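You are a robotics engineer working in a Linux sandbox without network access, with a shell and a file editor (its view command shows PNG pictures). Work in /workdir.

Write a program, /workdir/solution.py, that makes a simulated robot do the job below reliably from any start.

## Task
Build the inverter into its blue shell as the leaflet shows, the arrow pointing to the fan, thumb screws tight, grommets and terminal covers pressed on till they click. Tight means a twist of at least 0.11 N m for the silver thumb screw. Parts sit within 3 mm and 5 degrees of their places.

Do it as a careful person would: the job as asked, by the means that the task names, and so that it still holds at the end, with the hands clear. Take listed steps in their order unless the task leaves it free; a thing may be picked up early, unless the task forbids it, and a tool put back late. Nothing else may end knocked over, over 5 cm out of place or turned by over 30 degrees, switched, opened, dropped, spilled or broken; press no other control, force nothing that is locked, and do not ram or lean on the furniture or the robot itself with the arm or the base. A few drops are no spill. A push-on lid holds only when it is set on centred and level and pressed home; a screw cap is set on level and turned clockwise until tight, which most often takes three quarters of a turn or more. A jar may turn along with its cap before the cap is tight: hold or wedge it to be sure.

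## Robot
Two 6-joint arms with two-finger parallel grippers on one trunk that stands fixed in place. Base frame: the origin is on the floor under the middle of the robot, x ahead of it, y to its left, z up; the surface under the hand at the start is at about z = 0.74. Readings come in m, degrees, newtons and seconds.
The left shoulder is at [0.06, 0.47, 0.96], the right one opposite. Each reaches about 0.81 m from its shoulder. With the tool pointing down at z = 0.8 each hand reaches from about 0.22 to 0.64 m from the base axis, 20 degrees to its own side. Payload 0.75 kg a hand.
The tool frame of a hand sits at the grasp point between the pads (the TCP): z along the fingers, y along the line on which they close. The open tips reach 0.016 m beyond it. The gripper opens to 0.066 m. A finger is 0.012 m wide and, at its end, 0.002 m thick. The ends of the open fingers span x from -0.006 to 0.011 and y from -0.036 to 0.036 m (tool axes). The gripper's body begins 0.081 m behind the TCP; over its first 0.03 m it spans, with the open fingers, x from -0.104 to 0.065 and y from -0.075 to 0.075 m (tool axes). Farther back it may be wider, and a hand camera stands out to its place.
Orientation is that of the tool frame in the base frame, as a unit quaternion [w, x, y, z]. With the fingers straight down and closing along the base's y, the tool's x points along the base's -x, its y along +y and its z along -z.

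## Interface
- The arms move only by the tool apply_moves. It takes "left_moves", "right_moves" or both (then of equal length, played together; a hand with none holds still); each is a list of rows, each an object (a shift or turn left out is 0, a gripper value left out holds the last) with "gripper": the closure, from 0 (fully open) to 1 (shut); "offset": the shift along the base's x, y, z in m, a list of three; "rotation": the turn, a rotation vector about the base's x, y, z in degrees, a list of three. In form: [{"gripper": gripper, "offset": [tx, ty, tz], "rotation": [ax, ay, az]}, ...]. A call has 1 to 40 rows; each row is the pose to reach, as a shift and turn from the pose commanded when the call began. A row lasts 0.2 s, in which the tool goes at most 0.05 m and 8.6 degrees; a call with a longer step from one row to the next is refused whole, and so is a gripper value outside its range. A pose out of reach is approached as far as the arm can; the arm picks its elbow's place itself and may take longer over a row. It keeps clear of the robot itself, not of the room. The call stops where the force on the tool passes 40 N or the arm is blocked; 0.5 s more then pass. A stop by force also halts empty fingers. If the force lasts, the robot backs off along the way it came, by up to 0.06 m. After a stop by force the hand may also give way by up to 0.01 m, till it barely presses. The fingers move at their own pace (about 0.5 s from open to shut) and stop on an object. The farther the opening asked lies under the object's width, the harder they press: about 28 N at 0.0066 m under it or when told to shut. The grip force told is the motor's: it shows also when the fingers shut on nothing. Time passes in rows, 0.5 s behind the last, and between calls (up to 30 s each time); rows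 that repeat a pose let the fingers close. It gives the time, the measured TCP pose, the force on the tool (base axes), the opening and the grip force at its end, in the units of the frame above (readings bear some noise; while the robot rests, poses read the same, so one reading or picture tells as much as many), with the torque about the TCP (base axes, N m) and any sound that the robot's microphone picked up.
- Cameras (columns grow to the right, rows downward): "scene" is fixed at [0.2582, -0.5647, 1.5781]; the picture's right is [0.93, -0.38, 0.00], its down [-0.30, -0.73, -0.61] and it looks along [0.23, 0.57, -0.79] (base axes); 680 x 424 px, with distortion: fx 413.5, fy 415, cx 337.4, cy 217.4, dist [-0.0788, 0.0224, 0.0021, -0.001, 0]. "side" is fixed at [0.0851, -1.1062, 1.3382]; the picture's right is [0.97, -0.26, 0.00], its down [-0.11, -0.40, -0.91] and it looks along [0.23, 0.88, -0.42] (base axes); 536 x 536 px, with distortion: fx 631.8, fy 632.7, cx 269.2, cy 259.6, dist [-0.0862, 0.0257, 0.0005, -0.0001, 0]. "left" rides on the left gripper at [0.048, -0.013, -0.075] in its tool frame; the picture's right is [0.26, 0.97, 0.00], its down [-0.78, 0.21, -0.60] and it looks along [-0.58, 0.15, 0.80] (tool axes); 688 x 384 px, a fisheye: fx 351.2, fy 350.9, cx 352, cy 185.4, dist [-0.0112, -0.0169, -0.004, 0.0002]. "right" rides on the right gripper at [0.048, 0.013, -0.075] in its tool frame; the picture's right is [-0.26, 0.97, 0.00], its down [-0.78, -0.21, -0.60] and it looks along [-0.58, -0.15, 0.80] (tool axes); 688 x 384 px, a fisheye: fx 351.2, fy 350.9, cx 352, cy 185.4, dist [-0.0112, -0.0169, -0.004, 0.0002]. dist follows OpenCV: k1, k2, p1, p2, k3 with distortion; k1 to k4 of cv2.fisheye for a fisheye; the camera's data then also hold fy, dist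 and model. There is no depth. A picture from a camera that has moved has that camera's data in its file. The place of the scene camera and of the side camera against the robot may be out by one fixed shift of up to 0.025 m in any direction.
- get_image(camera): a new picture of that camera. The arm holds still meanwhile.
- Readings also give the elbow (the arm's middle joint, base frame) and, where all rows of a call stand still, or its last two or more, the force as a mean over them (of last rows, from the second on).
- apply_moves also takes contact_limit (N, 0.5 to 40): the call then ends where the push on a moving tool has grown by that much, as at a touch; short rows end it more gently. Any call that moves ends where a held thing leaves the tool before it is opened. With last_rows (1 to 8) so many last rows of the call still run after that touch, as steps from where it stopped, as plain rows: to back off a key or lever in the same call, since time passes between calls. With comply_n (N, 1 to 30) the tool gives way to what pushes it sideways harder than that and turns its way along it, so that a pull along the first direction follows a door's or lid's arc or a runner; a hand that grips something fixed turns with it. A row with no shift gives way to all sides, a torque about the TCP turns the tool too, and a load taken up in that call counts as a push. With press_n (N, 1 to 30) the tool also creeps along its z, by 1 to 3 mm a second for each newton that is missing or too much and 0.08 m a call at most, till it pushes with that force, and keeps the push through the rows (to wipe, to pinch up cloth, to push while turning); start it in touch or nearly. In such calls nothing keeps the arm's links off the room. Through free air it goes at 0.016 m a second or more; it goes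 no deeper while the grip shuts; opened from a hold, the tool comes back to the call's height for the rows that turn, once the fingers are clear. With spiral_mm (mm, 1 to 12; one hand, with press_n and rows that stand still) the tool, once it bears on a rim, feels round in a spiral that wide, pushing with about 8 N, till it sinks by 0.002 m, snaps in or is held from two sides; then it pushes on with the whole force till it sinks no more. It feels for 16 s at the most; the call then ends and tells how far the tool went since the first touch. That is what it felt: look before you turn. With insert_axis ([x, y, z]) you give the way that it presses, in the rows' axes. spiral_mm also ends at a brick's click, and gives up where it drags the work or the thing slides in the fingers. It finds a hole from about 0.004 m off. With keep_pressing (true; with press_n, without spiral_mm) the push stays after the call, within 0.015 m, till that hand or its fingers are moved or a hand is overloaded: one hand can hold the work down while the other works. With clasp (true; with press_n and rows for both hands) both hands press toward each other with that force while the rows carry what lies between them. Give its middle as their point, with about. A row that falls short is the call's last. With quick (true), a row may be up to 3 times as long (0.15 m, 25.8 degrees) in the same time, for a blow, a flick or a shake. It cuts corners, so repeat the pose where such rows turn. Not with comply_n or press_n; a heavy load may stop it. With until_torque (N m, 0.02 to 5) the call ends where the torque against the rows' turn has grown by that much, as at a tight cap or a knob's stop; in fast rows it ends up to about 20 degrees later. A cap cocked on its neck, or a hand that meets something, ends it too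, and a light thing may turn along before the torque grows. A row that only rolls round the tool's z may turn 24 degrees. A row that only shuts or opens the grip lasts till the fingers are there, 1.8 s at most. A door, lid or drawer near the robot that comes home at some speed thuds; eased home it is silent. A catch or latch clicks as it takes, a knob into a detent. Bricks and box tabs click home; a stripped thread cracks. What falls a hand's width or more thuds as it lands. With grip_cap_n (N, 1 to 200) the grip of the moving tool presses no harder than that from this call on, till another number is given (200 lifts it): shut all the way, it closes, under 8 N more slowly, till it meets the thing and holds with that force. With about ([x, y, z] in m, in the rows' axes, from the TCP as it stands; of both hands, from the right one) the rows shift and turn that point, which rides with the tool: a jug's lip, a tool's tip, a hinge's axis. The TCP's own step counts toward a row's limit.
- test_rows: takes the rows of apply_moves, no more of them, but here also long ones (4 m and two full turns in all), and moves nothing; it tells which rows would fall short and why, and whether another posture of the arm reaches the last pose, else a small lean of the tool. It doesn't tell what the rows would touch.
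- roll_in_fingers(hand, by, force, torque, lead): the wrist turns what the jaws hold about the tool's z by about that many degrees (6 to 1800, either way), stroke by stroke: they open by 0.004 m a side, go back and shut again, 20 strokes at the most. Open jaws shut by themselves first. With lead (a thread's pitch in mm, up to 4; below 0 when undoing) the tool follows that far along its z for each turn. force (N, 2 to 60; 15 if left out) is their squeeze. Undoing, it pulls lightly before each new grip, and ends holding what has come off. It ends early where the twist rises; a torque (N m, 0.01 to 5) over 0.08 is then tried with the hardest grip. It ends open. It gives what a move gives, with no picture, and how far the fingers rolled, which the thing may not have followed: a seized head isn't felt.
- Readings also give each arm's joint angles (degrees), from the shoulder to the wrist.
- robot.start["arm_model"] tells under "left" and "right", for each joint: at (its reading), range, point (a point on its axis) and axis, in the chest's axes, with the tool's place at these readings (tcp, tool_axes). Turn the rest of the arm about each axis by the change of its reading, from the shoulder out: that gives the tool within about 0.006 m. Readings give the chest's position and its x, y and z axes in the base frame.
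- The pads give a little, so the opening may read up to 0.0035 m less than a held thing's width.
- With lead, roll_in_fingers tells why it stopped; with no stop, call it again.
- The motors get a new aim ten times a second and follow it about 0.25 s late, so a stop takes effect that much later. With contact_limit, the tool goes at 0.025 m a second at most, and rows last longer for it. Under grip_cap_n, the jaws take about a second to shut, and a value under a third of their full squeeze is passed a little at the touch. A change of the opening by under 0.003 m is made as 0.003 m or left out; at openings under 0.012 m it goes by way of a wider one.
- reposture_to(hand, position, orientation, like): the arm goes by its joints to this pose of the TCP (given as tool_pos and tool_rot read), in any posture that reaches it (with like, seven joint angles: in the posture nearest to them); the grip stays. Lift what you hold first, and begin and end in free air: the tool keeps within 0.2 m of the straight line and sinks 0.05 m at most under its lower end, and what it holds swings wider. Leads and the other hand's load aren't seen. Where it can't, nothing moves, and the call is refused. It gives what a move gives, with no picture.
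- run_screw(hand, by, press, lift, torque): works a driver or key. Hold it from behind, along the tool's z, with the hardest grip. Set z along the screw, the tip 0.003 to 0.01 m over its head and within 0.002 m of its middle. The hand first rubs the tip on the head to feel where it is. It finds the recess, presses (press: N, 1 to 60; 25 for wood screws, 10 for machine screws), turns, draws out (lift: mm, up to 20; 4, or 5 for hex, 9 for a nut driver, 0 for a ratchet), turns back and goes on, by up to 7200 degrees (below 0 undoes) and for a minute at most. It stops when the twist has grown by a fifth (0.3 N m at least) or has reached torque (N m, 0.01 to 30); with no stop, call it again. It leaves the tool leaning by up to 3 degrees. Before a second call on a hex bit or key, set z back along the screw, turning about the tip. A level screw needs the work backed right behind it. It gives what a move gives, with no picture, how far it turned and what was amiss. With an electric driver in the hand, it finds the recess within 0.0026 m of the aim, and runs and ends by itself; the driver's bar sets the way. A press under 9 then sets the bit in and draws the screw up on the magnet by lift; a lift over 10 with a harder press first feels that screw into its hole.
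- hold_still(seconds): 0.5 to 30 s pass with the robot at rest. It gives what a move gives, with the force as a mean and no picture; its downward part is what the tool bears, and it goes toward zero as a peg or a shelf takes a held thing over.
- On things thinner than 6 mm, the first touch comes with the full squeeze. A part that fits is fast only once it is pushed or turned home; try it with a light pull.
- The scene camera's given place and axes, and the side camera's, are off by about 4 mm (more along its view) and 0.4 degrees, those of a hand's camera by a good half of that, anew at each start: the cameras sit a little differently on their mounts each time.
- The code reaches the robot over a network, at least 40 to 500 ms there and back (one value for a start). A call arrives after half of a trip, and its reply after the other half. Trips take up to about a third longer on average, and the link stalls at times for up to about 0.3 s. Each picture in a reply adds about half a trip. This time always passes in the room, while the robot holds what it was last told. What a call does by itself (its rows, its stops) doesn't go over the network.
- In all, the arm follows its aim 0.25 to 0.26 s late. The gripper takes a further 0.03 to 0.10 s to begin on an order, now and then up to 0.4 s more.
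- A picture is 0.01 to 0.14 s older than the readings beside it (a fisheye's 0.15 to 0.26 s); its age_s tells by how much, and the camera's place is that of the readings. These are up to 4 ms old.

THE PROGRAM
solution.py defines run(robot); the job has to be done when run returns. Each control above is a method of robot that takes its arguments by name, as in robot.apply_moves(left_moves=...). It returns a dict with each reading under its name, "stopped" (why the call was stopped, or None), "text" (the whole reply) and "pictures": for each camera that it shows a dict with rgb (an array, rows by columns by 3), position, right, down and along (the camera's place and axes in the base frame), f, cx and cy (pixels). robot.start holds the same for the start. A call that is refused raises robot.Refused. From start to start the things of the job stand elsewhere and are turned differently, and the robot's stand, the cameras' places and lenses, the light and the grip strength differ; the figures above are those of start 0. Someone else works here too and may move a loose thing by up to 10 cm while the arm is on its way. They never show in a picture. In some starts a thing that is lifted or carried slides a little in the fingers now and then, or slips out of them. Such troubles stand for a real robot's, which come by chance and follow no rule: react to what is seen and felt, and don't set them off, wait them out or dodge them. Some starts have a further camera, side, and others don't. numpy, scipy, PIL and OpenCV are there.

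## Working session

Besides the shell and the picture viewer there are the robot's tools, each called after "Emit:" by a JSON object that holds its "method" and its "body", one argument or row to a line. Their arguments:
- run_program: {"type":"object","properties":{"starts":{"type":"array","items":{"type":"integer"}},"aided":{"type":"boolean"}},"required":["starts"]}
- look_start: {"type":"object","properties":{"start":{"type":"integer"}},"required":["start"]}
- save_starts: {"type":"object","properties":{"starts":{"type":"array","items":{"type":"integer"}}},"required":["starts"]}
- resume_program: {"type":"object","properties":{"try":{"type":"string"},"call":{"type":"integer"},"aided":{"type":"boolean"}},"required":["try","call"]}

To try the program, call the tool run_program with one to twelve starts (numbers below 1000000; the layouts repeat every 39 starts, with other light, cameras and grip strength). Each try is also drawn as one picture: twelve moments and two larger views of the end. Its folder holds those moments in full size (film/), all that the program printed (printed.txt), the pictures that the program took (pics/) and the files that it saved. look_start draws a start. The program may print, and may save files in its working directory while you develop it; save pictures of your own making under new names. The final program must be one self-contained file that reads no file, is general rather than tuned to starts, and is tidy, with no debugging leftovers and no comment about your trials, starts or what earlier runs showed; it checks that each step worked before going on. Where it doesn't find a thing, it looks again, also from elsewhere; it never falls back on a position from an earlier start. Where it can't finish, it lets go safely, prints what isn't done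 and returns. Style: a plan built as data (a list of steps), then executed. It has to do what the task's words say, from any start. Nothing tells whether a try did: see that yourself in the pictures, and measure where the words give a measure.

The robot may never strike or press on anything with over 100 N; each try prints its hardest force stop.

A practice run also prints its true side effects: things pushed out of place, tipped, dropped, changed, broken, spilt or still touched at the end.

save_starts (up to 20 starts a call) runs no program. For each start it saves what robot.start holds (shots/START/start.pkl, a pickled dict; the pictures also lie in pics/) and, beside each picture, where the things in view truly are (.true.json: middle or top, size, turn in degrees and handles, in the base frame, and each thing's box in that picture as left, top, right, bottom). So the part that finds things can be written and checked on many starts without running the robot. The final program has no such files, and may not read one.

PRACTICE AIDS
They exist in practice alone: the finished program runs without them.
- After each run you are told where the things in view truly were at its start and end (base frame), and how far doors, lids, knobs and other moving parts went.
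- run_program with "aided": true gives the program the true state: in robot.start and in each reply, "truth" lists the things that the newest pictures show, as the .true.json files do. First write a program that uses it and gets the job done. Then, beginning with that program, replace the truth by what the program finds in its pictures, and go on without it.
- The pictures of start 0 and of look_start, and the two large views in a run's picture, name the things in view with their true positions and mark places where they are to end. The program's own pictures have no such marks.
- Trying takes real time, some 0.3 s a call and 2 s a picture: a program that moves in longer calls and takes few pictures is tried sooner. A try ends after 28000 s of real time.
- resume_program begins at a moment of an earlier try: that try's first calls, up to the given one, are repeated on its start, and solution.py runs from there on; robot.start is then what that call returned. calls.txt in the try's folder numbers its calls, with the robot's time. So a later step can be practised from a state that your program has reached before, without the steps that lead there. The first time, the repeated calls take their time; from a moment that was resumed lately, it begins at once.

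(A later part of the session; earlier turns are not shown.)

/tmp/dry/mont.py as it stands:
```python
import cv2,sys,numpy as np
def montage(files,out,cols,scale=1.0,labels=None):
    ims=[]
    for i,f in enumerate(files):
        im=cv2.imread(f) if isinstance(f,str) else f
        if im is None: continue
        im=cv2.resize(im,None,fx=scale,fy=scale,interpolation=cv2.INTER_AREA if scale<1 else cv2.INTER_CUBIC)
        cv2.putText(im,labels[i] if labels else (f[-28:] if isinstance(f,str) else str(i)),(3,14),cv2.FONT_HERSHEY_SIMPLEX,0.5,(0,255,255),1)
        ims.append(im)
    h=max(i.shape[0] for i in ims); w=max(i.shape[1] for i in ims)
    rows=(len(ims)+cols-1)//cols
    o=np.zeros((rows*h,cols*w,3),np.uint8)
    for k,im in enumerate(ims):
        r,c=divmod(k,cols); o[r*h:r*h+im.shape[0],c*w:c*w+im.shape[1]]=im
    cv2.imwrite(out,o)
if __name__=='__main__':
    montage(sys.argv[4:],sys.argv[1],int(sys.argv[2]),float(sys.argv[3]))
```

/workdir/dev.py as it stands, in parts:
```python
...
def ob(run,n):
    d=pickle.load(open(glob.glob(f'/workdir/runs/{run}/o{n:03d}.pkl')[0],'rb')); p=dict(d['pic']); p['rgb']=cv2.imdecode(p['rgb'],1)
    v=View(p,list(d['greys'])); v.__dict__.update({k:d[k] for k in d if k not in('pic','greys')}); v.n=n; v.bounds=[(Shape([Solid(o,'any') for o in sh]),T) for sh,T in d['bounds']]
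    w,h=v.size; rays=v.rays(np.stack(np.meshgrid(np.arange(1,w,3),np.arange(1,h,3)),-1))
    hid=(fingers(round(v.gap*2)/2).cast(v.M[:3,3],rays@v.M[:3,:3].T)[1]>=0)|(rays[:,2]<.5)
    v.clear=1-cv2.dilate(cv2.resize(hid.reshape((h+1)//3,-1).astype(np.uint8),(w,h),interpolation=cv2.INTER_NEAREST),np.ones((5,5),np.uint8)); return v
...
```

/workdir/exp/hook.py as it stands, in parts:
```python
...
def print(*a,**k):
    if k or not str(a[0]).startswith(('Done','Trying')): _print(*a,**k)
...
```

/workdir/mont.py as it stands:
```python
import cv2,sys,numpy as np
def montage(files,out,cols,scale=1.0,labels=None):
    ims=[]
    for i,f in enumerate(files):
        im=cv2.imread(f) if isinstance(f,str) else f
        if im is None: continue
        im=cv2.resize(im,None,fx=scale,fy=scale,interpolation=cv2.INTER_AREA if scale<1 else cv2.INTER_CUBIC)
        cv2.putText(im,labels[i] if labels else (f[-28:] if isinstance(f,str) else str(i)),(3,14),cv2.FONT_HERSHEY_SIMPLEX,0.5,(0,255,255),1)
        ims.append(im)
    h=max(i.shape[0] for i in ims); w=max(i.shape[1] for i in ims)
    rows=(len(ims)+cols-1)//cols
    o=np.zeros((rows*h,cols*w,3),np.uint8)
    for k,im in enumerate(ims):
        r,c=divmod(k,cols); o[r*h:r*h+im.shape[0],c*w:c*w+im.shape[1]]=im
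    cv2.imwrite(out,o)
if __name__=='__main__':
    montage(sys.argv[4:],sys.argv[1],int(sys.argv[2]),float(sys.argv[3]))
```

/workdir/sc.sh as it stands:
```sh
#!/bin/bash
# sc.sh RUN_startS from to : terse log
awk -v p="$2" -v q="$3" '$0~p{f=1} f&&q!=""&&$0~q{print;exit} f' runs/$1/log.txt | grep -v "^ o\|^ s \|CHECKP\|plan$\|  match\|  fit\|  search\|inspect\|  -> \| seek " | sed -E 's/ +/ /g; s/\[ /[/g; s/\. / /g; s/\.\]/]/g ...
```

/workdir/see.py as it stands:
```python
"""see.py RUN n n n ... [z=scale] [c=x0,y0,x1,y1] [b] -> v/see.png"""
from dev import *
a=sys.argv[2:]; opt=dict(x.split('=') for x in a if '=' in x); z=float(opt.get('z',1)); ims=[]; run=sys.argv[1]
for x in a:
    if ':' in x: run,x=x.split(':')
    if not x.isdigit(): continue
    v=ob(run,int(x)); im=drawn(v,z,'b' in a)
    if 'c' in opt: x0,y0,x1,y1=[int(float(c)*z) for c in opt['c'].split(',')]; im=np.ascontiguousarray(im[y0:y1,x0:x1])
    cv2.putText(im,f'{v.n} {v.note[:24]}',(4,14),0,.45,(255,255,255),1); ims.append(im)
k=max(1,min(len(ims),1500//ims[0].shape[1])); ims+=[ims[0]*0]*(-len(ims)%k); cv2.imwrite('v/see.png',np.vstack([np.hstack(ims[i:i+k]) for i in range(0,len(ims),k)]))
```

```bash
cd /workdir && head -c 2500 runs/035_start21/log.txt | cut -c1-160; echo; grep -n -A12 "take liner" runs/035_start9/log.txt | cut -c1-160 | head -16; head -c 1500 runs/035_start1/log.txt | cut -c1-160; grep "surveyed" runs/035_start1/log.txt | cut -c1-500;  W=150 ./sc.sh 035_start1 "surveyed" "STEP liner" 6 | tail -5; cat src/k_survey.py
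```

```text
 o1 l  | 
 o2 l  | 
 o3 l  | 
 o4 l  | 
 o5 l  | 
 o6 l  | 
 o7 l  | 
 o8 l  | 
 o9 l  | 
 o10 r  | 
 o11 r  | 
 o12 r  | 
 o13 r  | 
 o14 r  | 
 o15 r  | 
 o16 r  | 
 o17 r  | 
 o18 r  | 
  search lower shell 0.71/22673@0.434,0.156 0.44/19608@0.285,-0.195
  match lower shell 0.71
  search upper shell 0.83/30461@0.290,-0.196
  match upper shell 0.83
  search liner 
  search liner 
  search circuit board 
  search fan end 0.72/4862@0.468,-0.107
  match fan end 0.72
  search outlet end 0.54/1400@0.468,-0.175
  match outlet end 0.54
  search rack 0.63/6380@0.471,-0.140
  match rack 0.63
  search stand 
  search strip 0.03/112@0.323,0.071
  search circuit board 
  search stand 
  search strip 0.03/112@0.323,0.071
  search liner 
  search circuit board 
  search strip 0.04/143@0.323,0.071
  search thermal pad 
  search red cover 
  search black cover 0.62/575@0.553,-0.184 0.30/134@0.511,-0.108 0.24/97@0.262,0.017 0.05/23@0.215,-0.045
== t=77 c=39 cpu=18 inspect black cover [ 552.8 -184.5  749.5]
   TROUBLE ('there is no place to look from',) @ look_at < inspect < find < survey < run < <module>
  -> blk lost true[ 554. -186.  749.] y-118.0 t0
== t=77 c=39 cpu=18 inspect black cover [ 510.9 -108.5  749.4]
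   TROUBLE ('there is no place to look from',) @ look_at < inspect < find < survey < run < <module>
  -> blk lost true[ 554. -186.  749.] y-118.0 t0
== t=77 c=39 cpu=18 inspect black cover [262.4  17.  749.4]
   TROUBLE ('there is no place to look from',) @ look_at < inspect < find < survey < run < <module>
  -> blk lost true[ 554. -186.  749.] y-118.0 t0
  search grommet 0.83/412@0.557,-0.184 0.70/217@0.215,-0.048 0.42/141@0.517,-0.112 0.30/136@0.262,0.003
== t=77 c=39 cpu=19 inspect grommet [ 553.4 -185.9  746.8]
   TROUBLE ('there is no place to look from',) @ look_at < inspect < find < survey < run < <module>
  -> gro0 lost true[219. -43. 749.] y17.0 t0
== t=77 c=39 cpu=19 inspect grommet [215.4 -47.9 748.6]
   TROUBLE ('there is no place to look from',) @ look_at < inspect < find < survey < run < <module>
  -> gro0 lost true[219. -43. 749.] y17.0 t0
== t=77 c=39 cpu=19 inspect grommet [ 514.5 -114.4  746.8]
   TROUBLE ('there is no place to look from',) @ look_at < inspect < find < survey < run < <module>
  -> gro0 lost true[219. -43. 749.] y17.0 t0
== t=77 c=39 cpu=19 inspect grommet [261.8   3.1 748.6]
   TROUBLE ('there is no place to look from',) @ look_at < inspect < find < survey < run < <module>
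  -> gro0 lost true[219. -43. 749.] y17.0 t0
  search t

149:== t=305 c=131 cpu=41 take liner[430. 242. 759.] y89 t0 left tilt 0 w 0.8 q [ 31.8  39.1  88.2  -0.2  54.5 121.6]
150- o51 l liner:0.61/1.0 board:0.65/0.8 stand:0.79/0.9 pad:0.92/1.0 gro0:0.86/1.0 gro1:1.00/1.0 | 
151- o52 l liner:0.78/0.3 board:0.54/0.3 stand:0.98/0.2 pad:0.86/0.3 | 
152- s n=1 left=1.00 [-0.1  0.5  0.6  0.2 -0.2  0. ]
153-  shut 0.0 [-0.1  0.4  0.6  0.1 -0.2 -0. ] liner[430. 242. 759.] y-91 t0 true[425. 245. 758.] y-90.0 t0
154- o53 l liner:0.91/0.4 board:0.63/0.8 stand:0.67/0.5 pad:0.75/0.5 gro0:0.72/0.8 | 
155-   TROUBLE ('the liner has left the fingers',) @ check_load < pick < fetch < carry_out < run
156-   !! 338.2 heard: thud, thud, thud
157- o54 l low:0.84/1.3 strip:0.99/1.0 board:0.57/1.1 stand:0.99/1.1 gro2:0.98/0.8 gro3:0.98/1.0 | 
158-== t=338 c=144 cpu=42 seek liner
159- o55 l board:0.65/0.9 stand:0.96/1.1 pad:0.88/1.1 | 
160-  search liner 
161- o56 l low:0.78/1.0 board:0.89/1.0 stand:0.69/1.1 pad:0.54/1.1 | 
 o1 l  | 
 o2 l  | 
 o3 l  | 
 o4 l  | 
 o5 l  | 
 o6 l  | 
 o7 l  | 
 o8 l  | 
 o9 l  | 
 o10 r  | 
 o11 r  | 
 o12 r  | 
 o13 r  | 
 o14 r  | 
 o15 r  | 
 o16 r  | 
 o17 r  | 
 o18 r  | 
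  search lower shell 0.79/32846@0.456,0.048 0.46/14927@0.353,-0.398
  match lower shell 0.79
  search upper shell 0.77/22464@0.353,-0.393
  match upper shell 0.77
  search liner 0.74/9131@0.425,0.334
  match liner 0.74
  search circuit board 0.22/4570@0.263,0.409
  match circuit board 0.22
  search fan end 0.67/2715@0.471,-0.149 0.26/974@0.465,-0.210
  match fan end 0.67
  search outlet end 0.66/2031@0.471,-0.222 -0.13/-271@0.246,0.068
  match outlet end 0.66
  search rack 0.76/7743@0.468,-0.188
  match rack 0.76
  search stand 0.55/5317@0.455,0.346
  match stand 0.55
  search strip 0.80/6951@0.259,0.074
  match strip 0.8
  search thermal pad 0.63/1159@0.492,0.348 -0.41/-265@0.630,-0.236
== t=82 c=39 cpu=21 inspect thermal pad [491.9 348.2 741.5]
 o19 l liner:0.84/2.0 stand:0.48/3.0 | board:0.11(167)
  match thermal pad 0.79
  fit [0.83] []
  -> pad[492. 354. 751.] y87 t53 true[496. 344. 752.] y-93.0 t48
  search red cover 0.66/426@0.626,-0.217
== t=110 c=42 cpu=21 inspect red cover [ 626.4 -217.2  749.5]
 o20 r rack:0.72/0.3 out:0.68/0.3 | fan:0.39(132)
  match red cover 0.81
  fit [0.85] []
  -> red[ 627. -216.  749.] y0 t0 true[ 359. -129.  749.] y55.0 t0
  search black cover 0.55/411@0.360,-0.124 0.04/26@0.297,0.044 -0.01/-7@0.291,-0.182 -0.11/-75@0.581,0.230 -0.10/-68@0.309,-0.001
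== t
== t=190 c=72 cpu=30 surveyed low[446.  70. 769.] y-116 t0 up[ 351. -372.  761.] y156 t0 liner[420. 351. 743.] y91 t0 board[264. 409. 764.] y78 t0 fan[ 469. -144.  771.] y-180 t2 out[ 469. -216.  770.] y0 t3 rack[ 470. -189.  748.] y0 t0 stand[453. 347. 748.] y-89 t0 strip[257.  77. 747.] y90 t0 pad[492. 353. 751.] y88 t53 red[ 626. -217.  749.] y0 t0 blk[ 359. -125.  749.] y-0 t0 gro0[ 292. -183.  748.] y-0 t0 gro1[300.  41. 748.] y-0 t0 gro2[309.  -4. 748.] y-0 t0 gro3[588. 234. 746.] y-0 t0 s
@190 take gro2[309 -4 748] y0 t0 left tilt 0
 TROUBLE ('the grommet is not where it was',) @ sight < close_in < pick < shift_part < set_aside < stand_case
 sought gro2[307 -2 744] y0 t1 true[310 -7 749] y-132 t0
 TROUBLE ('there is no way to bring the liner',) @ fetch
 TROUBLE ('there is no way to bring the liner',) @ fetch


# ---------------------------------------------------------------- looking over the bench

TOUR = [(0.28, 0.46), (0.28, 0.26), (0.28, 0.06), (0.47, 0.06), (0.47, 0.26), (0.47, 0.46), (0.65, 0.4), (0.65, 0.22), (0.63, 0.04)]
WHOLE_BENCH = (0.48, 0.0), (0.31, 0.58)


def calibrate(cell):
    """Find how each camera sits on its hand, and park the arms."""
    for arm in cell.arms:
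        seen = arm.sight_fingers(cell.robot.start["pictures"][arm.side])
        arm.swing_to(PARKED)
        if not (seen or arm.sight_fingers(arm.picture())):
            raise Trouble("the %s camera does not show its fingers" % arm.side)


def tour(cell):
    """Pictures of the whole bench, from each hand over its own half."""
    views = []
    for arm, (x, y) in itertools.product(cell.arms, TOUR):
        with suppress(Blind):
            views.append(cell.look_at((x, -y * arm.chain.sense, TABLE), 0.25, arms=[arm]))
    return views


def revisit(cell, views, things):
    """Measure things in earlier pictures, which also tells better where those were taken from."""
    present = [arm.reply for arm in cell.arms]
    for view in views:
        view.arm.read(view.reply)
        cell.measure_in(view, things)
    for arm, reply in zip(cell.arms, present):
        arm.read(reply)
    for view in views:
        view.T = view.arm.chain.forward(view.q + view.arm.joints.offset) @ view.arm.camera.T


def known(cell, kind):
    """What is not to be mistaken for a kind of thing: all that has been found, but for what it may lie on, and what is round the bench."""
    under = cell.all(STRIP) if kind.small else cell.all(STAND) if kind in (LINER, PAD) else cell.all(RACK) if kind in (FAN, OUTLET) else []
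    return cell.scenery(under)[:-1] + ([] if kind in (LOWER, UPPER) else cell.bounds[:1])


def oriented(views, kind, T):
    """A pose or its reverse, whichever the pictures show the thing's marks for."""
    def marks(T):
        places, half, paint = kind.marks
        return sum(Chart(p, half * MM, MM).share(views, paint).mean() for p in apply(T, np.array(places) * MM))

    return max(spins(T, 2), key=marks) if kind.marks else T


def inspect(cell, thing, kind, spot):
    """Look closely whether a lost thing lies at a spot, and how; from another side too if one picture leaves doubt."""
    views, strip = [], cell.one(STRIP)
    rests = thing.kind.rests if strip.shape.depth(apply(inv(strip.pose), [spot]))[0] < 0 else kind.rests
    with suppress(Blind):
        while len(views) < 2:
            views.append(cell.look_at(spot, 0.14 + 0.8 * kind.shape.radius, unlike=views[0] if views else None))
            found = match(views, kind.shape, rests, spot, known(cell, thing.kind))
            if found is None or found.score < kind.sure:
                continue
            thing.lie(oriented(views, kind, found.T), found.rest, 2, 10)
            if thing.haunts and not kind.small and thing.kind is not LOWER:
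                thing.loosen(thing.leeway([0, 0, 4], [5, 5, 0]))
            cell.measure_in(views[-1], cell.riders(thing), [thing])
            doubtful = len(views) == 1 and found.score < 0.65
            if max([fit.cover for fit in views[-1].fits.values()], default=0) > kind.least + (0.3 if doubtful else 0.1):
                return
            thing.lose()
            thing.haunts.pop()


def find(cell, views, kind, centre, half):
    """Look for the lost things of a kind in an area of some pictures. Tells whether all have been found."""
    lost = [t for t in cell.all(kind) if t.lost]
    solids = [Solid(apply(inv(lost[0].pose) @ t.pose, s.corners) / MM, s.paint) for t in cell.riders(lost[0]) for s in t.shape.solids]
    whole = replace(kind, shape=Shape(solids), rests=kind.rests[:1] if kind is SCREW else kind.rests)
    for found in search(views, whole, centre, half, known(cell, kind), len(lost)):
        if lost and found.score > kind.sure / 2:
            inspect(cell, lost[0], whole, apply(found.T, kind.shape.middle))
            lost = [t for t in lost if t.lost]
    return not lost


def seek(cell, thing):
    """Find a lost thing again: near where it last was, or else anywhere on the bench. Tells whether it was found."""
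    views = []
    for spot in [np.r_[haunt[:2], TABLE] for haunt in thing.haunts[:-3:-1]]:
        for k in range(2):
            with suppress(Blind):
                views.append(cell.look_at(spot, 0.26, unlike=views[-1] if k and views else None))
                if find(cell, views, thing.kind, spot, 0.13):
                    return True
    return find(cell, views + tour(cell), thing.kind, *WHOLE_BENCH)


def survey(cell):
    """Find all things: the large ones, by which the cameras are placed, then the small ones."""
    views = tour(cell)
    for kinds in ((LOWER, UPPER, LINER), (BOARD, FAN, OUTLET, RACK, STAND, STRIP)):
        cell.bounds = find_bounds(views)
        things = [cell.add(kind) for kind in kinds]
        for thing in filter(lambda thing: thing.lost, things * 2):
            held = {RACK: FAN, STAND: LINER}.get(thing.kind)
            area = (cell.one(held).middle, 0.08) if held else WHOLE_BENCH
            for found in search(views, thing.kind, *area, known(cell, thing.kind))[:1]:
                if found.score > thing.kind.sure:
                    thing.lie(oriented(views, thing.kind, found.T), found.rest, 10, 5)
        revisit(cell, views, things)
        for thing in things:
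            if not (thing.lost or thing.kind in (RACK, STAND) or any(thing in view.fits for view in views)):
                thing.lose()
    for kind in (PAD, RED_COVER, BLACK_COVER, GROMMET, SCREW):
        for _ in range(kind.count):
            cell.add(kind)
    for kind in dict.fromkeys(thing.kind for thing in cell.things if thing.lost and thing.kind not in (RACK, STAND)):
        with suppress(Trouble):
            find(cell, views, kind, *WHOLE_BENCH)
```

```bash
cd /workdir && sed -n 110,181p src/i_cell.py && cat src/j_find.py && python see.py 035_start21 1 2 3 4 5 6 7 8 9 z=0.6 b
```

```text
    def look_at(self, target, distance, *doubted, unlike=None, arms=None):
        """Observe a point from the easiest free place; with `unlike`, from another side than in that picture."""
        options = []
        for arm in arms or self.arms:
            eyes = pose(target) @ GAZES @ shift(z=-distance)
            T = eyes @ turn(X, -10) @ inv(arm.camera.T)
            q = arm.joints_for_all(T)
            cost = effort(arm, T) + (np.arccos(-GAZES[:, 2, 2]) / 0.44) ** 2 + (((q - arm.q) / (200, 200, 200, 90, 200, 200)) ** 2).sum(axis=1)
            cost += arm.busy * 1e3 + (self.bounds == []) * 1e3 * np.maximum(0, T[:, 0, 3] - 0.57)
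            if unlike is not None:
                cost += 4 * np.maximum(0, 1 - np.linalg.norm(eyes[:, :3, 3] - unlike.T[:3, 3], axis=1) / (0.7 * distance))
            options += [(cost[k], arm, T[k]) for k in np.argsort(cost)[:150] if cost[k] < 100]
        safe = 0.07 if any(thing.lost and thing.shape.high[2] > 0.04 for thing in self.things) else 0.035
        for _, arm, T in sorted(options, key=lambda option: option[0]):
            if headroom(hand(FINGER_TRAVEL), T) > safe and room(hand(FINGER_TRAVEL), T, self.scenery(), 0.02) > 0.015:
                self.travel(arm, T, None if arm.load else FINGER_TRAVEL)
                return self.observe(arm, *doubted)
        raise Blind("there is no place to look from")

    # ---- moving

    def route(self, arm, goal, gap):
        """Joints by which the hand and its load get to a goal through free air."""
        other = arm.partner
        scenery = self.scenery(self.riders(arm.load) if arm.load else ()) + [(shape, other.tool.pose) for shape, _ in hand(other.gap)]
        pieces = hand(max(gap, arm.gap)) + ([(arm.load.shape, arm.load.T)] if arm.load else [])

        def room_at(q):
            T = arm.pose_at(q)
            return room(pieces, T, scenery, min(0.02, headroom(pieces, T)))

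        def raised(q, height):
            T = arm.pose_at(q)
            inward = unit((arm.chain.shoulder - T[:3, 3]) * (1, 1, 0))
            tries = (arm.joints_for(pose(height * (Z + k * inward)) @ T) for k in (0, 0.4, 0.8, -0.6))
            return next((r for r in tries if r is not None and room_at(r) > min(0.012, room_at(q))), q)

        start, best = arm.q, (-1.0, None)
        ends = room_at(start), room_at(goal)
        tops = [arm.pose_at(q)[2, 3] for q in (start, goal)]
        for level, via in [(z, []) for z in (0, 0.83, 0.86, 0.89, 0.93, 0.98)] + [(z, [EASY]) for z in (0.9, 1.0)]:
            stops = [raised(q, level - z) if level > z + 0.01 else q for q, z in zip((start, goal), tops)]
            between = [np.r_[(start + goal)[0] / 2, q[1:3] - 15, q[3:5], (start + goal)[5] / 2] for q in via]
            path = spaced(arm, [start, stops[0]] + between + [stops[1], goal])
            worst = 1.0
            for k, q in enumerate(path[:-1]):
                need = min(0.015, ends[0] + 0.002 * k, ends[1] + 0.002 * (len(path) - 2 - k)) - MM
                worst = min(worst, room_at(q) - need)
                if worst < best[0]:
                    break
            if worst >= 0:
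                return path
            best = max(best, (worst, path), key=lambda pair: pair[0])
        if best[0] < -0.008:
            raise Trouble("the %s hand has no free way" % arm.side)
        return best[1]

    def travel(self, arm, T, gap=None):
        """Take a hand to a pose, round all that is known to be in the way."""
        goal = arm.reach(T)
        if not arm.partner.busy:
            self.park(arm.partner)
        self.go(arm, goal, gap)

    def go(self, arm, goal, gap=None):
        if not arm.aim_known:
            arm.swing_to(arm.q)
        arm.steer(self.route(arm, goal, gap or arm.gap), gap)

    def park(self, arm):
        if np.abs(arm.q - PARKED)[:5].max() > 5:
            self.go(arm, np.r_[PARKED[:5], arm.q[5] / 2])


# ---------------------------------------------------------------- finding things in pictures

Match = namedtuple("Match", "score gain T rest")
TELLING = ("yellow", "red", "copper", "brass")


class Chart:
    """A grid on a level of the base frame, onto which pictures are laid as if seen from above."""

    def __init__(self, centre, half, step):
        self.step = step
        x, y = (c + step * np.arange(-round(h / step), round(h / step) + 1) for c, h in zip(centre, np.ones(2) * half))
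        self.points = np.stack([*np.meshgrid(x, y, indexing="ij"), np.full((len(x), len(y)), centre[2])], -1).astype(np.float32)

    def cells(self, points):
        return (points[..., :2] - self.points[0, 0, :2]) / self.step

    def lay(self, view, hidden=(), rim=3 * MM):
        """Where the grid falls in a picture, and what each cell is worth: less from afar, nothing where a `hidden` shape covers or shades it."""
        eye = view.T[:3, 3]
        uv = view.project(self.points)
        height = eye[2] - self.points[0, 0, 2]
        covered = np.zeros(uv.shape[:2], np.uint8)
        for shape, T in hidden:
            for solid in shape.solids:
                corners = apply(T, solid.corners)
                rays = np.vstack([corners, corners * (1, 1, 0) + TABLE * Z]) - eye
                shadow = self.cells(eye - rays * height / np.minimum(rays[:, 2:], -0.03))
                cv2.fillConvexPoly(covered, cv2.convexHull(shadow[:, ::-1].round().astype(np.int32)), 1)
        covered = cv2.dilate(covered, np.ones((2 * round(rim / self.step) + 1,) * 2))
        worth = view.sample(view.clear, uv) * (1 - covered) * (height ** 2 / ((self.points - eye) ** 2).sum(axis=-1)) ** 2
        return uv, np.float32(worth)

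    def blur(self, image, width):
        return cv2.GaussianBlur(image, (0, 0), width / self.step)

    def share(self, views, paint, hidden=()):
        """How much of each cell has a paint, over all pictures."""
        total = weight = np.float32(0)
        for view in views:
            uv, worth = self.lay(view, hidden)
            if worth.max() > 0.05:
                total, weight = total + worth * view.sample(view.shows(paint), uv) / 255, weight + worth
        return total / (weight + 0.05) + np.zeros(self.points.shape[:2], np.float32)

    def peaks(self, image, apart, count):
        """The places of the highest values."""
        image, found = image.copy(), []
        for _ in range(count):
            i, j = np.unravel_index(image.argmax(), image.shape)
            if image[i, j] > 0.05:
                found.append(self.points[i, j].astype(float))
                cv2.circle(image, (int(j), int(i)), round(apart / self.step), 0, -1)
        return found


def evidence(view, paint, uv):
    """For (1) or against (-1) a paint at some pixels. Bare bench speaks against it most."""
    like, bench = (view.sample(view.shows(p), uv) / np.float32(255) for p in (paint, "bench"))
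    return like - (1 - like) * (0.25 + 0.75 * bench)


def match(views, shape, rests, at, hidden=()):
    """The resting pose near a point in which a shape best explains the best few pictures, or None."""
    step = float(np.clip(shape.radius / 18, 0.8 * MM, 5 * MM))
    margin = round((0.45 * shape.radius + 4 * MM) / step)
    chart = Chart(at, 1.25 * shape.radius + margin * step, step)
    inner = (slice(margin, -margin),) * 2
    laid = [(view, *chart.lay(view, hidden, 0)) for view in views if norm(view.T[:3, 3] - at) < 0.45]
    laid = [(view.T[:3, 3], worth, {p: worth * evidence(view, p, uv) for p in set(shape.paints) - {"", "any"}})
            for view, uv, worth in sorted(laid, key=lambda one: -one[2][inner].sum())[:3]]
    points, best = chart.points[inner], None
    for rest in rests if laid else ():
        for T in spins(np.eye(4), rest.turns):
            T = shift(at[0], at[1], TABLE) @ T @ rest.T
            T[:2, 3] += at[:2] - apply(T, shape.middle)[:2]
            gain, most = 0, 0
            for eye, worth, votes in laid:
                solid = shape.cast(apply(inv(T), eye), unit(points.reshape(-1, 3) - eye) @ T[:3, :3])[1]
                paints = shape.paints[solid].reshape(points.shape[:2])
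                stencils = {p: np.float32(paints == p) * (3 if p in TELLING and p != shape.paints[0] else 1) for p in votes}
                own = sum(cv2.matchTemplate(votes[p], stencils[p], cv2.TM_CCORR) for p in votes)
                gain = gain + (own + 3 * cv2.dilate(own, np.ones((2 * round(1.6 * MM / step) + 1,) * 2))) / 4
                most = most + cv2.matchTemplate(worth + np.float32(0.05), sum(stencils.values()), cv2.TM_CCORR)
            i, j = np.unravel_index(gain.argmax(), gain.shape)
            if best is None or gain[i, j] * step ** 2 > best.gain:
                best = Match(gain[i, j] / most[i, j], gain[i, j] * step ** 2, shift((i - margin) * step, (j - margin) * step) @ T, rest)
    return best


def without_lines(image, length):
    """An image less the straight streaks in it that are at least so many cells long."""
    streaks, half = 0, length // 2
    for angle in np.radians(np.arange(0, 180, 12)):
        end = np.round(half * np.array([np.cos(angle), np.sin(angle)])).astype(int)
        line = cv2.line(np.zeros((2 * half + 1,) * 2, np.uint8), (half - end).tolist(), (half + end).tolist(), 1)
        streaks = np.maximum(streaks, cv2.morphologyEx(image, cv2.MORPH_OPEN, line))
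    return image - streaks


def search(views, kind, centre, half, hidden=(), count=1):
    """The best matches for a kind of thing within an area, the best first."""
    size, found = kind.shape.radius, []
    chart = Chart(np.r_[centre[:2], TABLE + apply(kind.rests[0].T, kind.shape.middle)[2]], half, np.clip(size / 8, 1.5 * MM, 6 * MM))
    share = chart.blur(chart.share(views, kind.shape.paints[0], hidden), size / 8)
    if kind.small:
        share = without_lines(share, round(3.5 * size / chart.step))
    share = chart.blur(cv2.morphologyEx(share, cv2.MORPH_OPEN, np.ones((1 + round(7 * MM / chart.step),) * 2)), size / 3)
    matches = [match(views, kind.shape, kind.rests, spot, hidden) for spot in chart.peaks(share, 1.2 * size, count + 1 + 3 * (size < 0.04))]
    for one in sorted(filter(None, matches), key=lambda m: -m.gain * max(m.score, 0)):
        if all(norm((one.T - other.T)[:2, 3]) > 0.9 * size for other in found):
            found.append(one)
    return found


def largest_patch(mask):
    count, labels, stats, _ = cv2.connectedComponentsWithStats(np.uint8(mask))
    return labels == 1 + stats[1:, cv2.CC_STAT_AREA].argmax() if count > 1 else None


def find_bounds(views):
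    """Where the bench ends, as a flat shape of what lies round it, and where the leaflet stands; each with its pose."""
    chart = Chart((0.52, 0, TABLE), (0.38, 0.75), 4 * MM)
    top = largest_patch(cv2.morphologyEx(np.uint8(chart.share(views, "bench") > 0.5), cv2.MORPH_OPEN, np.ones((4, 4))))
    if top is None:
        raise Trouble("the bench is not to be seen")
    x, y = (np.where(top, chart.points[..., k], np.nan) / MM for k in (0, 1))
    near = np.percentile(np.nanmin(x[:, top.any(axis=0)], axis=0), 25)
    rows = y[top.any(axis=1)][3:90]
    right, left = np.percentile(np.nanmin(rows, axis=1), 8), np.percentile(np.nanmax(rows, axis=1), 85)
    bounds = [(Shape([box(*sides, (-1, 0), "any") for sides in (
        ((0, near), (-900, 900)), ((0, 1000), (-900, right)), ((0, 1000), (left, 900)))], 20.0), shift(z=TABLE))]
    paper = (chart.share(views, "paper", bounds) > 0.4) & (chart.points[..., 0] > near * MM + 0.3)
    paper = largest_patch(cv2.morphologyEx(np.uint8(paper), cv2.MORPH_CLOSE, np.ones((5, 5))))
    if paper is not None and paper.sum() > 100:
        corners = cv2.approxPolyDP(cv2.convexHull(chart.points[paper][:, :2].copy()), 0.012, True)[:, 0]
        sides = [(a, b) for a, b in zip(corners, np.roll(corners, -1, axis=0)) if abs(wrap(heading(b - a) + 90)) < 30]
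        for a, b in sorted(sides, key=lambda side: -norm(side[1] - side[0]))[:1]:
            bounds.append((leaflet(), flat(*(a + b) / 2, heading(b - a) + 90)))
    return bounds
```

View /workdir/v/see.png

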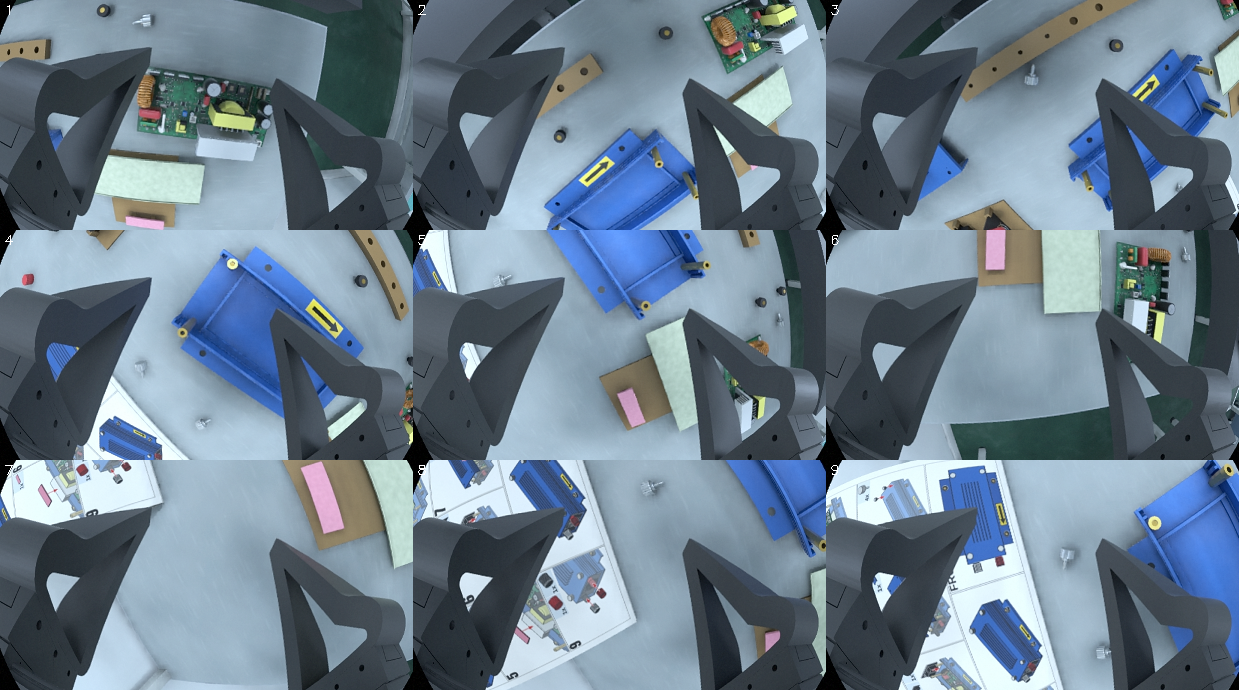

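```bash
cd /workdir && cat > /tmp/c.py <<'E'
from dev import *
for s in (21,9,1,3,8,12,0,2,6):
  for ns in ((1,3,5,6,7),(10,12,14,15,16)):
    out=[]
    for n in ns:
        v=ob(f'035_start{s}',n); some=v.some; b=some.mean(1); ch=some/some.mean(1,keepdims=True)
        m=(b>70)&(np.ptp(ch,axis=1)<0.4); c=np.median(ch[m],0)
        for tol in(.15,.08,.05): c=np.median(ch[m&(np.ptp(ch/c,axis=1)<tol)],0)
        out.append(np.r_[c,np.median(b[m&(np.ptp(ch/c,axis=1)<.05)])])
    cast=np.median(np.vstack(v.greys),0)*np.sqrt(3)
    print(s,'used',cast,'mode',np.median(out,0),np.ptp(out,axis=0))
E
PYTHONPATH=$PYTHONPATH:. python /tmp/c.py; python see.py 035_start9 52 53 035_start1:19 z=0.72
```

```text
21 used [0.9  1.03 1.03] mode [  0.84   1.01   1.14 144.5 ] [ 0.  0.  0. 32.]
21 used [0.94 1.   1.06] mode [  1.05   1.01   0.93 143.33] [ 0.12  0.02  0.13 23.67]
9 used [0.91 1.01 1.08] mode [  0.91   1.01   1.08 146.33] [ 0.    0.    0.   55.67]
9 used [0.93 0.99 1.07] mode [  0.93   1.     1.07 155.  ] [ 0.    0.    0.   36.67]
1 used [0.92 1.01 1.07] mode [  0.92   1.01   1.07 160.67] [ 0.  0.  0. 24.]
1 used [0.92 0.99 1.08] mode [  0.92   0.99   1.09 164.33] [ 0.12  0.02  0.14 53.67]
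3 used [0.95 1.   1.05] mode [  0.95   1.01   1.05 170.33] [ 0.    0.    0.   29.67]
3 used [0.93 1.01 1.05] mode [  0.93   1.01   1.05 138.67] [ 0.    0.    0.   14.67]
8 used [0.92 1.   1.08] mode [  0.92   1.     1.08 171.  ] [ 0.    0.    0.01 20.67]
8 used [0.92 1.   1.07] mode [  0.92   1.     1.08 141.67] [ 0.    0.    0.   47.67]
12 used [0.92 1.03 1.05] mode [  0.92   1.03   1.05 133.  ] [ 0.    0.    0.   20.33]
12 used [0.94 1.02 1.03] mode [  0.94   1.02   1.03 137.33] [ 0.01  0.    0.01 30.67]
0 used [0.96 1.01 1.03] mode [  0.96   1.01   1.03 146.  ] [ 0.  0.  0. 30.]
0 used [0.96 1.01 1.03] mode [  0.96   1.01   1.03 155.  ] [ 0.  0.  0. 45.]
2 used [0.94 1.01 1.05] mode [  0.94   1.01   1.05 160.33] [ 0.    0.    0.   12.67]
2 used [0.93 1.02 1.05] mode [  0.93   1.02   1.05 162.33] [ 0.    0.    0.   29.33]
6 used [0.96 1.   1.04] mode [  0.96   1.     1.04 164.67] [ 0.    0.    0.   61.33]
6 used [1. 1. 1.] mode [  1.12   1.01   0.87 179.  ] [ 0.12  0.01  0.13 49.33]
```

View /workdir/v/see.png

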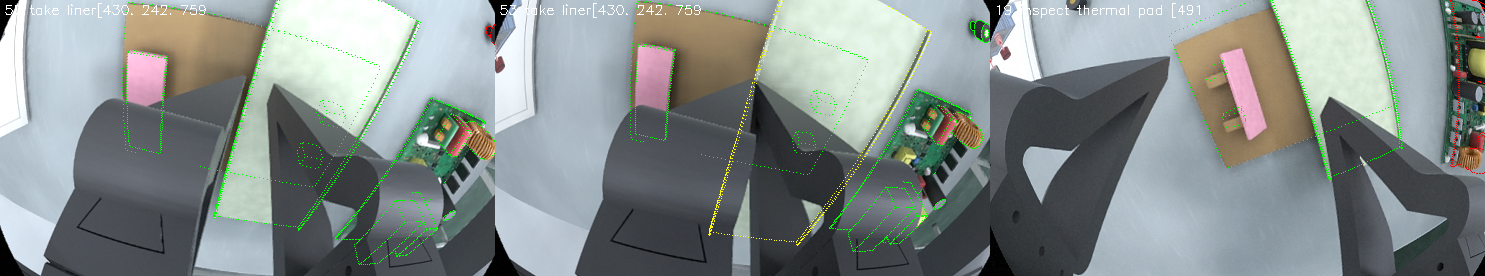

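```bash
cd /workdir && for s in 3 12 1; do echo "### $s pad";  W=140 X="entered" ./sc.sh 035_start$s "STEP circuit" "STEP thermal" 26; done; echo "### 0"; W=140 ./sc.sh 035_start0 "STEP circuit" "STEP thermal" 26
```

```text
### 3 pad
STEP circuit board 773
@773 take pad[556 302 758] y102 t1 left tilt 0
 shut 18.6 [1 1.7 2.1 0.1 -0.2 -0.3] pad[556 302 758] y102 t1 true[559 298 758] y-78 t0
 inhand 18.6 [0.6 0.2 -1.1 -0.3 -0.2 0.4]
@789 bring pad to seat [375.6 47.9 796.1]
 !! 796.1 stopped in row 29 (left hand): the held thing left the tool
 TROUBLE ('the left hand was stopped in row 29 (left hand): the held thing left the tool',) @ play < steer < go < travel < approach < insert
@796 bring pad to bench [556.4 302.5 757.7]
 TROUBLE ('the thermal pad has left the fingers',) @ check_load < look < approach < insert < put_back < clear_away
 sought pad lost true[412 71 781] y158 t75
 TROUBLE ('the thermal pad is nowhere to be seen',) @ carry_out
 sought pad lost true[412 71 781] y158 t75
 TROUBLE ('the thermal pad is nowhere to be seen',) @ carry_out
 sought pad lost true[412 71 781] y158 t75
 TROUBLE ('the thermal pad is nowhere to be seen',) @ carry_out
 sought pad lost true[412 71 781] y158 t75
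 TROUBLE ('the thermal pad is nowhere to be seen',) @ carry_out
 sought pad lost true[412 71 781] y158 t75
 TROUBLE ('the thermal pad is nowhere to be seen',) @ carry_out
FAILED thermal pad enough
STEP thermal pad 1262
### 12 pad
STEP circuit board 1072
@1072 take pad[499 243 753] y86 t2 left tilt 15
 TROUBLE ('the fingers did not shut on the thermal pad as they should',) @ close_in < pick < fetch
@1100 take pad[499 243 753] y-94 t3 left tilt 15
 TROUBLE ('the fingers did not shut on the thermal pad as they should',) @ close_in < pick < fetch
@1133 take pad[493 247 753] y86 t3 left tilt 30
 TROUBLE ('the thermal pad is not where it was',) @ sight < close_in < pick < fetch
 sought pad[493 242 753] y-93 t87 true[492 242 753] y-93 t90
@1155 take pad[493 242 753] y-93 t87 left tilt 45
 shut 58.7 [0.2 -0.5 0.1 0 0.2 0.1] pad[493 241 753] y-93 t87 true[492 242 753] y-93 t90
 inhand 58.7 [0 -0.1 -0.7 3.7 0.2 -0.6]
@1179 bring pad to bench [600 400 741.5]
 TROUBLE ("a place is out of the left arm's reach",) @ reach < line < glide < sink < work_in < insert < shift_part < fetch
@1197 bring pad to bench [492.8 241.5 752.9]
 rub 2.0 from 10.1 [0.6 -3.6 4.7 0 -0.2 -0.4] F [-1 -1.3 7.6]
 sunk True [-0.6 -2.8 -0.6 -1.6 0.2 -0.3] F [2.5 -2.9 -1 ]
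 result pad True [0.8 -0.1 1.6 -27 6 -4.8] true[492 243 745] y-90 t0
@1277 take pad[491 241 753] y-88 t60 left tilt 30
 TROUBLE ('the fingers did not shut on the thermal pad as they should',) @ close_in < pick < shift_part < fetch
@1318 take pad[489 242 745] y95 t54 left tilt 45
 TROUBLE ('the thermal pad is not where it was',) @ sight < close_in < pick < shift_part < fetch
FAILED thermal pad enough
STEP thermal pad 1337
### 1 pad
STEP circuit board 529
@529 take pad[493 353 753] y87 t53 left tilt 30
 TROUBLE ('the thermal pad is not where it was',) @ sight < close_in < pick < shift_part < fetch
 sought pad[491 351 751] y88 t43 true[496 344 752] y-93 t48
@561 take pad[491 351 751] y88 t43 left tilt 45
 TROUBLE ('the thermal pad is not where it was',) @ sight < close_in < pick < shift_part < fetch
 sought pad[491 350 743] y-93 t42 true[496 344 752] y-93 t48
 TROUBLE ('there is no way to bring the thermal pad',) @ fetch
 TROUBLE ('there is no way to bring the thermal pad',) @ fetch
 TROUBLE ('there is no way to bring the thermal pad',) @ fetch
 TROUBLE ('there is no way to bring the thermal pad',) @ fetch
FAILED thermal pad enough
STEP thermal pad 633
### 0
STEP circuit board 773
@773 take pad[557 297 758] y90 t1 left tilt 0
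 shut 18.9 [-0.2 0.7 0.1 -0.2 0.1 0 ] pad[557 297 758] y90 t1 true[560 295 758] y-90 t0
 inhand 18.9 [0.5 0.1 -0.2 0 -0.6 0 ]
@787 bring pad to seat [465.1 95.3 796.1]
 entered 0.0 [-0.1 0.6 2.5 0 0.6 -0.3] F [-9.7 8.5 -1.7]
 sunk True [0.6 0.8 1 0.2 0 -0.1] F [6.1 -5.4 0.1]
 result pad True [0.8 0.6 -0.1 0.1 -0.1 -0.1] TO[0.9 0.7 1.8] y0 t0
STEP thermal pad 812
```

```bash
cd /workdir && echo "### 8 gro";  W=135 X="entered" ./sc.sh 035_start8 "surveyed" "STEP grom" 44; echo "### 3 out"; W=140 X="nowhere\|sought" ./sc.sh 035_start3 "STEP fan" "STEP outlet" 22
```

```text
### 8 gro
@165 surveyed low[460 22 770] y-90 t0 up[327 -259 761] y68 t0 liner[473 296 759] y90 t0 board[358 332 765] y99 t0 fan[522 -197 770] y-1
 sought gro3 lost true[272 -10 749] y-24 t0
 TROUBLE ('the grommet is nowhere to be seen',) @ carry_out
 sought gro3 lost true[272 -10 749] y-24 t0
 TROUBLE ('the grommet is nowhere to be seen',) @ carry_out
 sought gro3 lost true[272 -10 749] y-24 t0
 TROUBLE ('the grommet is nowhere to be seen',) @ carry_out
 sought gro3 lost true[272 -10 749] y-24 t0
 TROUBLE ('the grommet is nowhere to be seen',) @ carry_out
 sought gro3 lost true[272 -10 749] y-24 t0
 TROUBLE ('the grommet is nowhere to be seen',) @ carry_out
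 sought gro3 lost true[272 -10 749] y-24 t0
 TROUBLE ('the grommet is nowhere to be seen',) @ carry_out
FAILED grommet enough
STEP grommet 742
### 3 out
STEP fan end 1415
@1501 take scr2[367 -125 747] y52 t89 right tilt 45
 shut 13.7 [0.1 -0.9 -0.2 0 -0.2 0.3] scr2[367 -125 747] y-128 t89 true[364 -127 747] y143 t90
 inhand 13.7 [0 -0.3 -1.1 4.6 -0.1 0.1]
@1525 bring scr2 to strip [311.9 -97.2 761.4]
 entered 0.010000000000000002 [-1.2 0.9 8.5 0.9 0.6 2.2] F [-0.8 2.2 -1.8]
 rub 2.0 from 7.5 [-0.3 0.4 3.1 -0.1 0 0.4] F [-2.5 0.6 2.4]
 sunk True [-0.2 2.4 -3.8 5.1 0.2 0.2] F [-4.5 -1.3 -0.9]
 result scr2 True [-1.2 2.9 0 0 -0.1 0 ] true[310 -99 755] y-61 t0
@1565 slide to [0.4 0 ] 105 6
@1565 take low[404 70 770] y89 t0 left tilt 22
 shut 3.0 [-0.3 0.1 -0.5 0.3 0.2 -0.2] low[405 70 770] y89 t0 true[405 67 769] y89 t0
 slid low[427 -41 770] y104 t0 true[426 -45 769] y103 t0
@1598 take out[525 -267 771] y1 t6 right tilt 20
 TROUBLE ("a place is out of the right arm's reach",) @ reach < travel < close_in < pick < fetch
@1692 take out[525 -267 771] y1 t6 right tilt 20
 TROUBLE ('the outlet end is not where it was',) @ sight < close_in < pick < fetch
@1807 take out[523 -266 771] y1 t4 right tilt 20
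 TROUBLE ("a place is out of the right arm's reach",) @ reach < travel < close_in < pick < fetch
@1904 take out[523 -266 771] y1 t4 right tilt 20
 TROUBLE ('the outlet end is not where it was',) @ sight < close_in < pick < fetch
@2013 take out[524 -266 771] y1 t4 right tilt 20
```

```bash
cd /workdir && grep -n "search grommet" -A14 runs/035_start8/log.txt | head -18 | cut -c1-150; grep "surveyed" runs/035_start8/log.txt | grep -o "gro.*scr0"; grep -n "t=1692" -B4 -A6 runs/035_start3/log.txt | cut -c1-190; for s in 0 1 8; do echo "### $s"; W=150 X="nowhere\|sought\|take low\|shut 41\|inhand" ./sc.sh 035_start$s "STEP thumb" "FINAL" 17; done
```

```text
55:  search grommet 0.69/346@0.273,-0.009 0.63/353@0.453,0.174 0.58/285@0.345,0.176 0.29/118@0.300,-0.067 0.14/55@0.316,0.152 0.12/9@0.512,0.339
56-== t=105 c=47 cpu=23 inspect grommet [273.5  -9.4 748.6]
57- o22 r low:0.99/1.9 strip:0.73/2.0 up:0.94/1.7 | 
58-  match grommet 0.81
59-  fit [0.96] []
60-  -> gro0[272. -10. 748.] y-0 t0 true[272. -10. 749.] y-24.0 t0
61-== t=111 c=49 cpu=24 inspect grommet [453.5 174.1 748.6]
62- o23 l low:0.68/0.4 board:0.74/0.9 liner:0.77/0.8 stand:1.00/0.7 pad:0.90/1.3 | 
63-  match grommet 0.82
64-  fit [0.96] []
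65-  -> gro1[453. 175. 748.] y-0 t0 true[454. 173. 749.] y124.0 t0
66-== t=120 c=52 cpu=24 inspect grommet [345.2 175.8 748.6]
67- o24 l low:0.71/0.7 strip:0.82/0.7 board:0.75/0.7 liner:0.97/0.7 stand:1.00/0.7 gro1:0.95/0.5 | 
68-  match grommet 0.68
69-  fit [0.97] []
--
116:  search grommet 0.42/84@0.256,-0.309 0.20/85@0.302,-0.077 0.23/19@0.505,0.349
117-== t=234 c=105 cpu=36 inspect grommet [ 256.1 -304.9  746.8]
gro0[272.  -9. 748.] y0 t0 gro1[453. 175. 748.] y-0 t0 gro2[345. 177. 748.] y-0 t0 gro3 lost scr0
632- o329 r low:0.73/0.5 board:0.26/0.5 rack:0.88/0.4 scr3:0.63/0.3 gro3:0.64/0.6 | gro1:0.00(18)
633-  search thermal pad 
634-  sought pad lost true[433. -39. 781.] y171.0 t78
635-CHECKPOINT 905 1692.0
636:== t=1692 c=905 cpu=156 plan
637-CHECKPOINT 905 1692.0
638:== t=1692 c=905 cpu=157 take out[ 525. -267.  771.] y1 t6 right tilt 20 w 24.1 q [  21.5   59.2   46.6    4.6   95.9 -158.4]
639- o330 r out:0.49/0.5 low:0.85/1.1 up:0.87/0.9 rack:0.76/0.7 gro0:0.75/0.9 | fan:0.24(29) scr3:0.40(120)
640- o331 r low:0.61/0.4 up:0.78/0.7 rack:0.74/0.5 scr1:0.60/0.6 gro0:0.57/0.4 | out:0.37(313) fan:0.00(14) scr3:0.29(35)
641-   TROUBLE ('the outlet end is not where it was',) @ sight < close_in < pick < fetch < carry_out
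642- o332 r low:0.74/1.0 strip:0.98/1.1 board:0.27/1.0 rack:0.87/0.8 fan:0.52/0.9 gro0:0.87/1.1 gro1:0.92/0.9 gro2:0.78/1.1 gro3:0.82/1.3 | scr2:0.23(109)
643-== t=1716 c=913 cpu=159 seek out
644- o333 r low:0.66/0.6 up:0.88/0.4 board:0.32/0.6 rack:0.65/0.6 fan:0.63/0.6 scr3:0.53/0.7 | 
### 0
STEP thumb screw 1934
@2024 take red[470 -108 749] y0 t0 right tilt 0
 shut 17.7 [0.8 -0.2 -0.2 0 0 0.1] red[470 -108 749] y0 t0 true[645 -267 749] y-41 t0
@2043 bring red to bench [375 -100 749.5]
 entered 0.0 [0.9 0.7 -0.9 0.7 -0.4 0.2] F [-4.8 -6.7 -1 ]
 sunk True [1 -1.6 -1 -0.2 -0.2 0 ] F [3.8 4.2 -0.3]
 result red True [1.4 -1.2 -0.1 0 0 0 ] true[645 -267 749] y-41 t0
@2064 take red[375 -98 749] y120 t0 left tilt 35
 shut 17.9 [-0.3 0.8 0.3 0.3 0.2 0.1] red[375 -98 749] y-120 t0 true[645 -267 749] y-41 t0
@2090 bring red to seat [431.5 213.6 786.5]
 entered 0.017 [-0.1 0 14.7 -0.2 0.5 -0.3] F [-1 0.6 -0.7]
 sunk True [-0.1 -1.7 13.7 -0.2 -0.1 -0.2] F [-3.1 -0.2 0.2]
 press 25 9/9:13.2 18/18:12.7 22/22:10.4 27/27:9.6 16/16:9.9 2/3:10.5 False
@2157 poke red
 TROUBLE ('the red cover is not where it was',) @ sight < poke < press_home
@2300 take red[442 234 750] y0 t0 left tilt 35
 shut 17.9 [-0.7 -0.7 -0.2 -0.6 0 -0.3] red[442 234 750] y150 t0 true[645 -267 749] y-41 t0
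### 1
STEP thumb screw 2452
@2452 take red[626 -216 749] y0 t0 right tilt 20
 shut 17.8 [1.2 -0.4 0.3 -0.3 -0.5 -0.1] red[626 -216 749] y120 t0 true[359 -129 749] y55 t0
@2473 bring red to bench [225 -75 749.5]
 entered 0.0 [-0.7 0.7 0.5 -0.8 -0.3 0.5] F [-2 -2.1 -0.3]
 sunk True [-2.4 0.9 1 0.3 0.6 0.2] F [-1 -1.3 -1.1]
 result red True [-2.1 3.1 0 0 0 0 ] true[359 -129 749] y55 t0
@2499 take red[228 -73 749] y-90 t0 left tilt 45
 TROUBLE ('the red cover lies otherwise than it seemed',) @ close_in < pick < fetch
@2527 take red[241 -60 749] y-60 t0 left tilt 45
 TROUBLE ('the fingers did not shut on the red cover as they should',) @ close_in < pick < fetch
@2559 take red[240 -60 749] y-45 t0 left tilt 0
 TROUBLE ('the red cover is not where it was',) @ sight < close_in < pick < shift_part < fetch
@2597 take red[226 -73 749] y0 t0 left tilt 55
 TROUBLE ('the red cover is not where it was',) @ sight < close_in < pick < fetch
@2639 take red[226 -74 749] y0 t0 left tilt 35
 shut 18.1 [0.3 -0.2 -0.3 0.1 0.1 0.4] red[225 -74 750] y135 t0 true[359 -129 749] y55 t0
### 8
STEP thumb screw 3565
@3651 take scr2[399 -178 747] y112 t90 right tilt 90
 TROUBLE (' is not where it was',) @ sight < close_in < pick < shift_part < set_aside < stand_case
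@3844 take red[481 -420 750] y0 t0 right tilt 45
 shut 17.9 [0.2 0.4 -0.7 -0.1 0.2 0.3] red[481 -420 750] y60 t0 true[276 -148 749] y42 t0
@3864 bring red to seat [501.8 -156.3 785.3]
 entered 0.017 [1.5 0.2 13.2 -0.6 -0.1 1 ] F [7.8 2.3 -1.5]
 sunk True [1.2 0.3 14.2 -1.3 0.1 0 ] F [0.6 1.2 -0.6]
 !! 3905.2 heard: snap
 press 25 2/5:0.5 19/20:-3.2 11/11:-3.1 1/3:-3.1 True
 result red True [-0.1 -0.4 -0.1 -0.2 -0.1 0 ] TO[69.9 210 -35.5] y26 t0
STEP red cover 3920
@4105 take blk[277 -148 749] y30 t0 right tilt 45
 shut 18.2 [1.1 -0.9 0.9 -0.3 0.1 -0.1] blk[277 -148 749] y45 t0 true[276 -148 749] y42 t0
@4127 bring blk to seat [446.4 -170.9 785.5]
 entered 0.017 [1.2 0.1 14.5 -0.9 -0.1 -0.2] F [-0.6 -1.1 -1.2]
 sunk True [-1 -0.1 14.4 0 0 0.3] F [6.3 1.1 -1.9]
```

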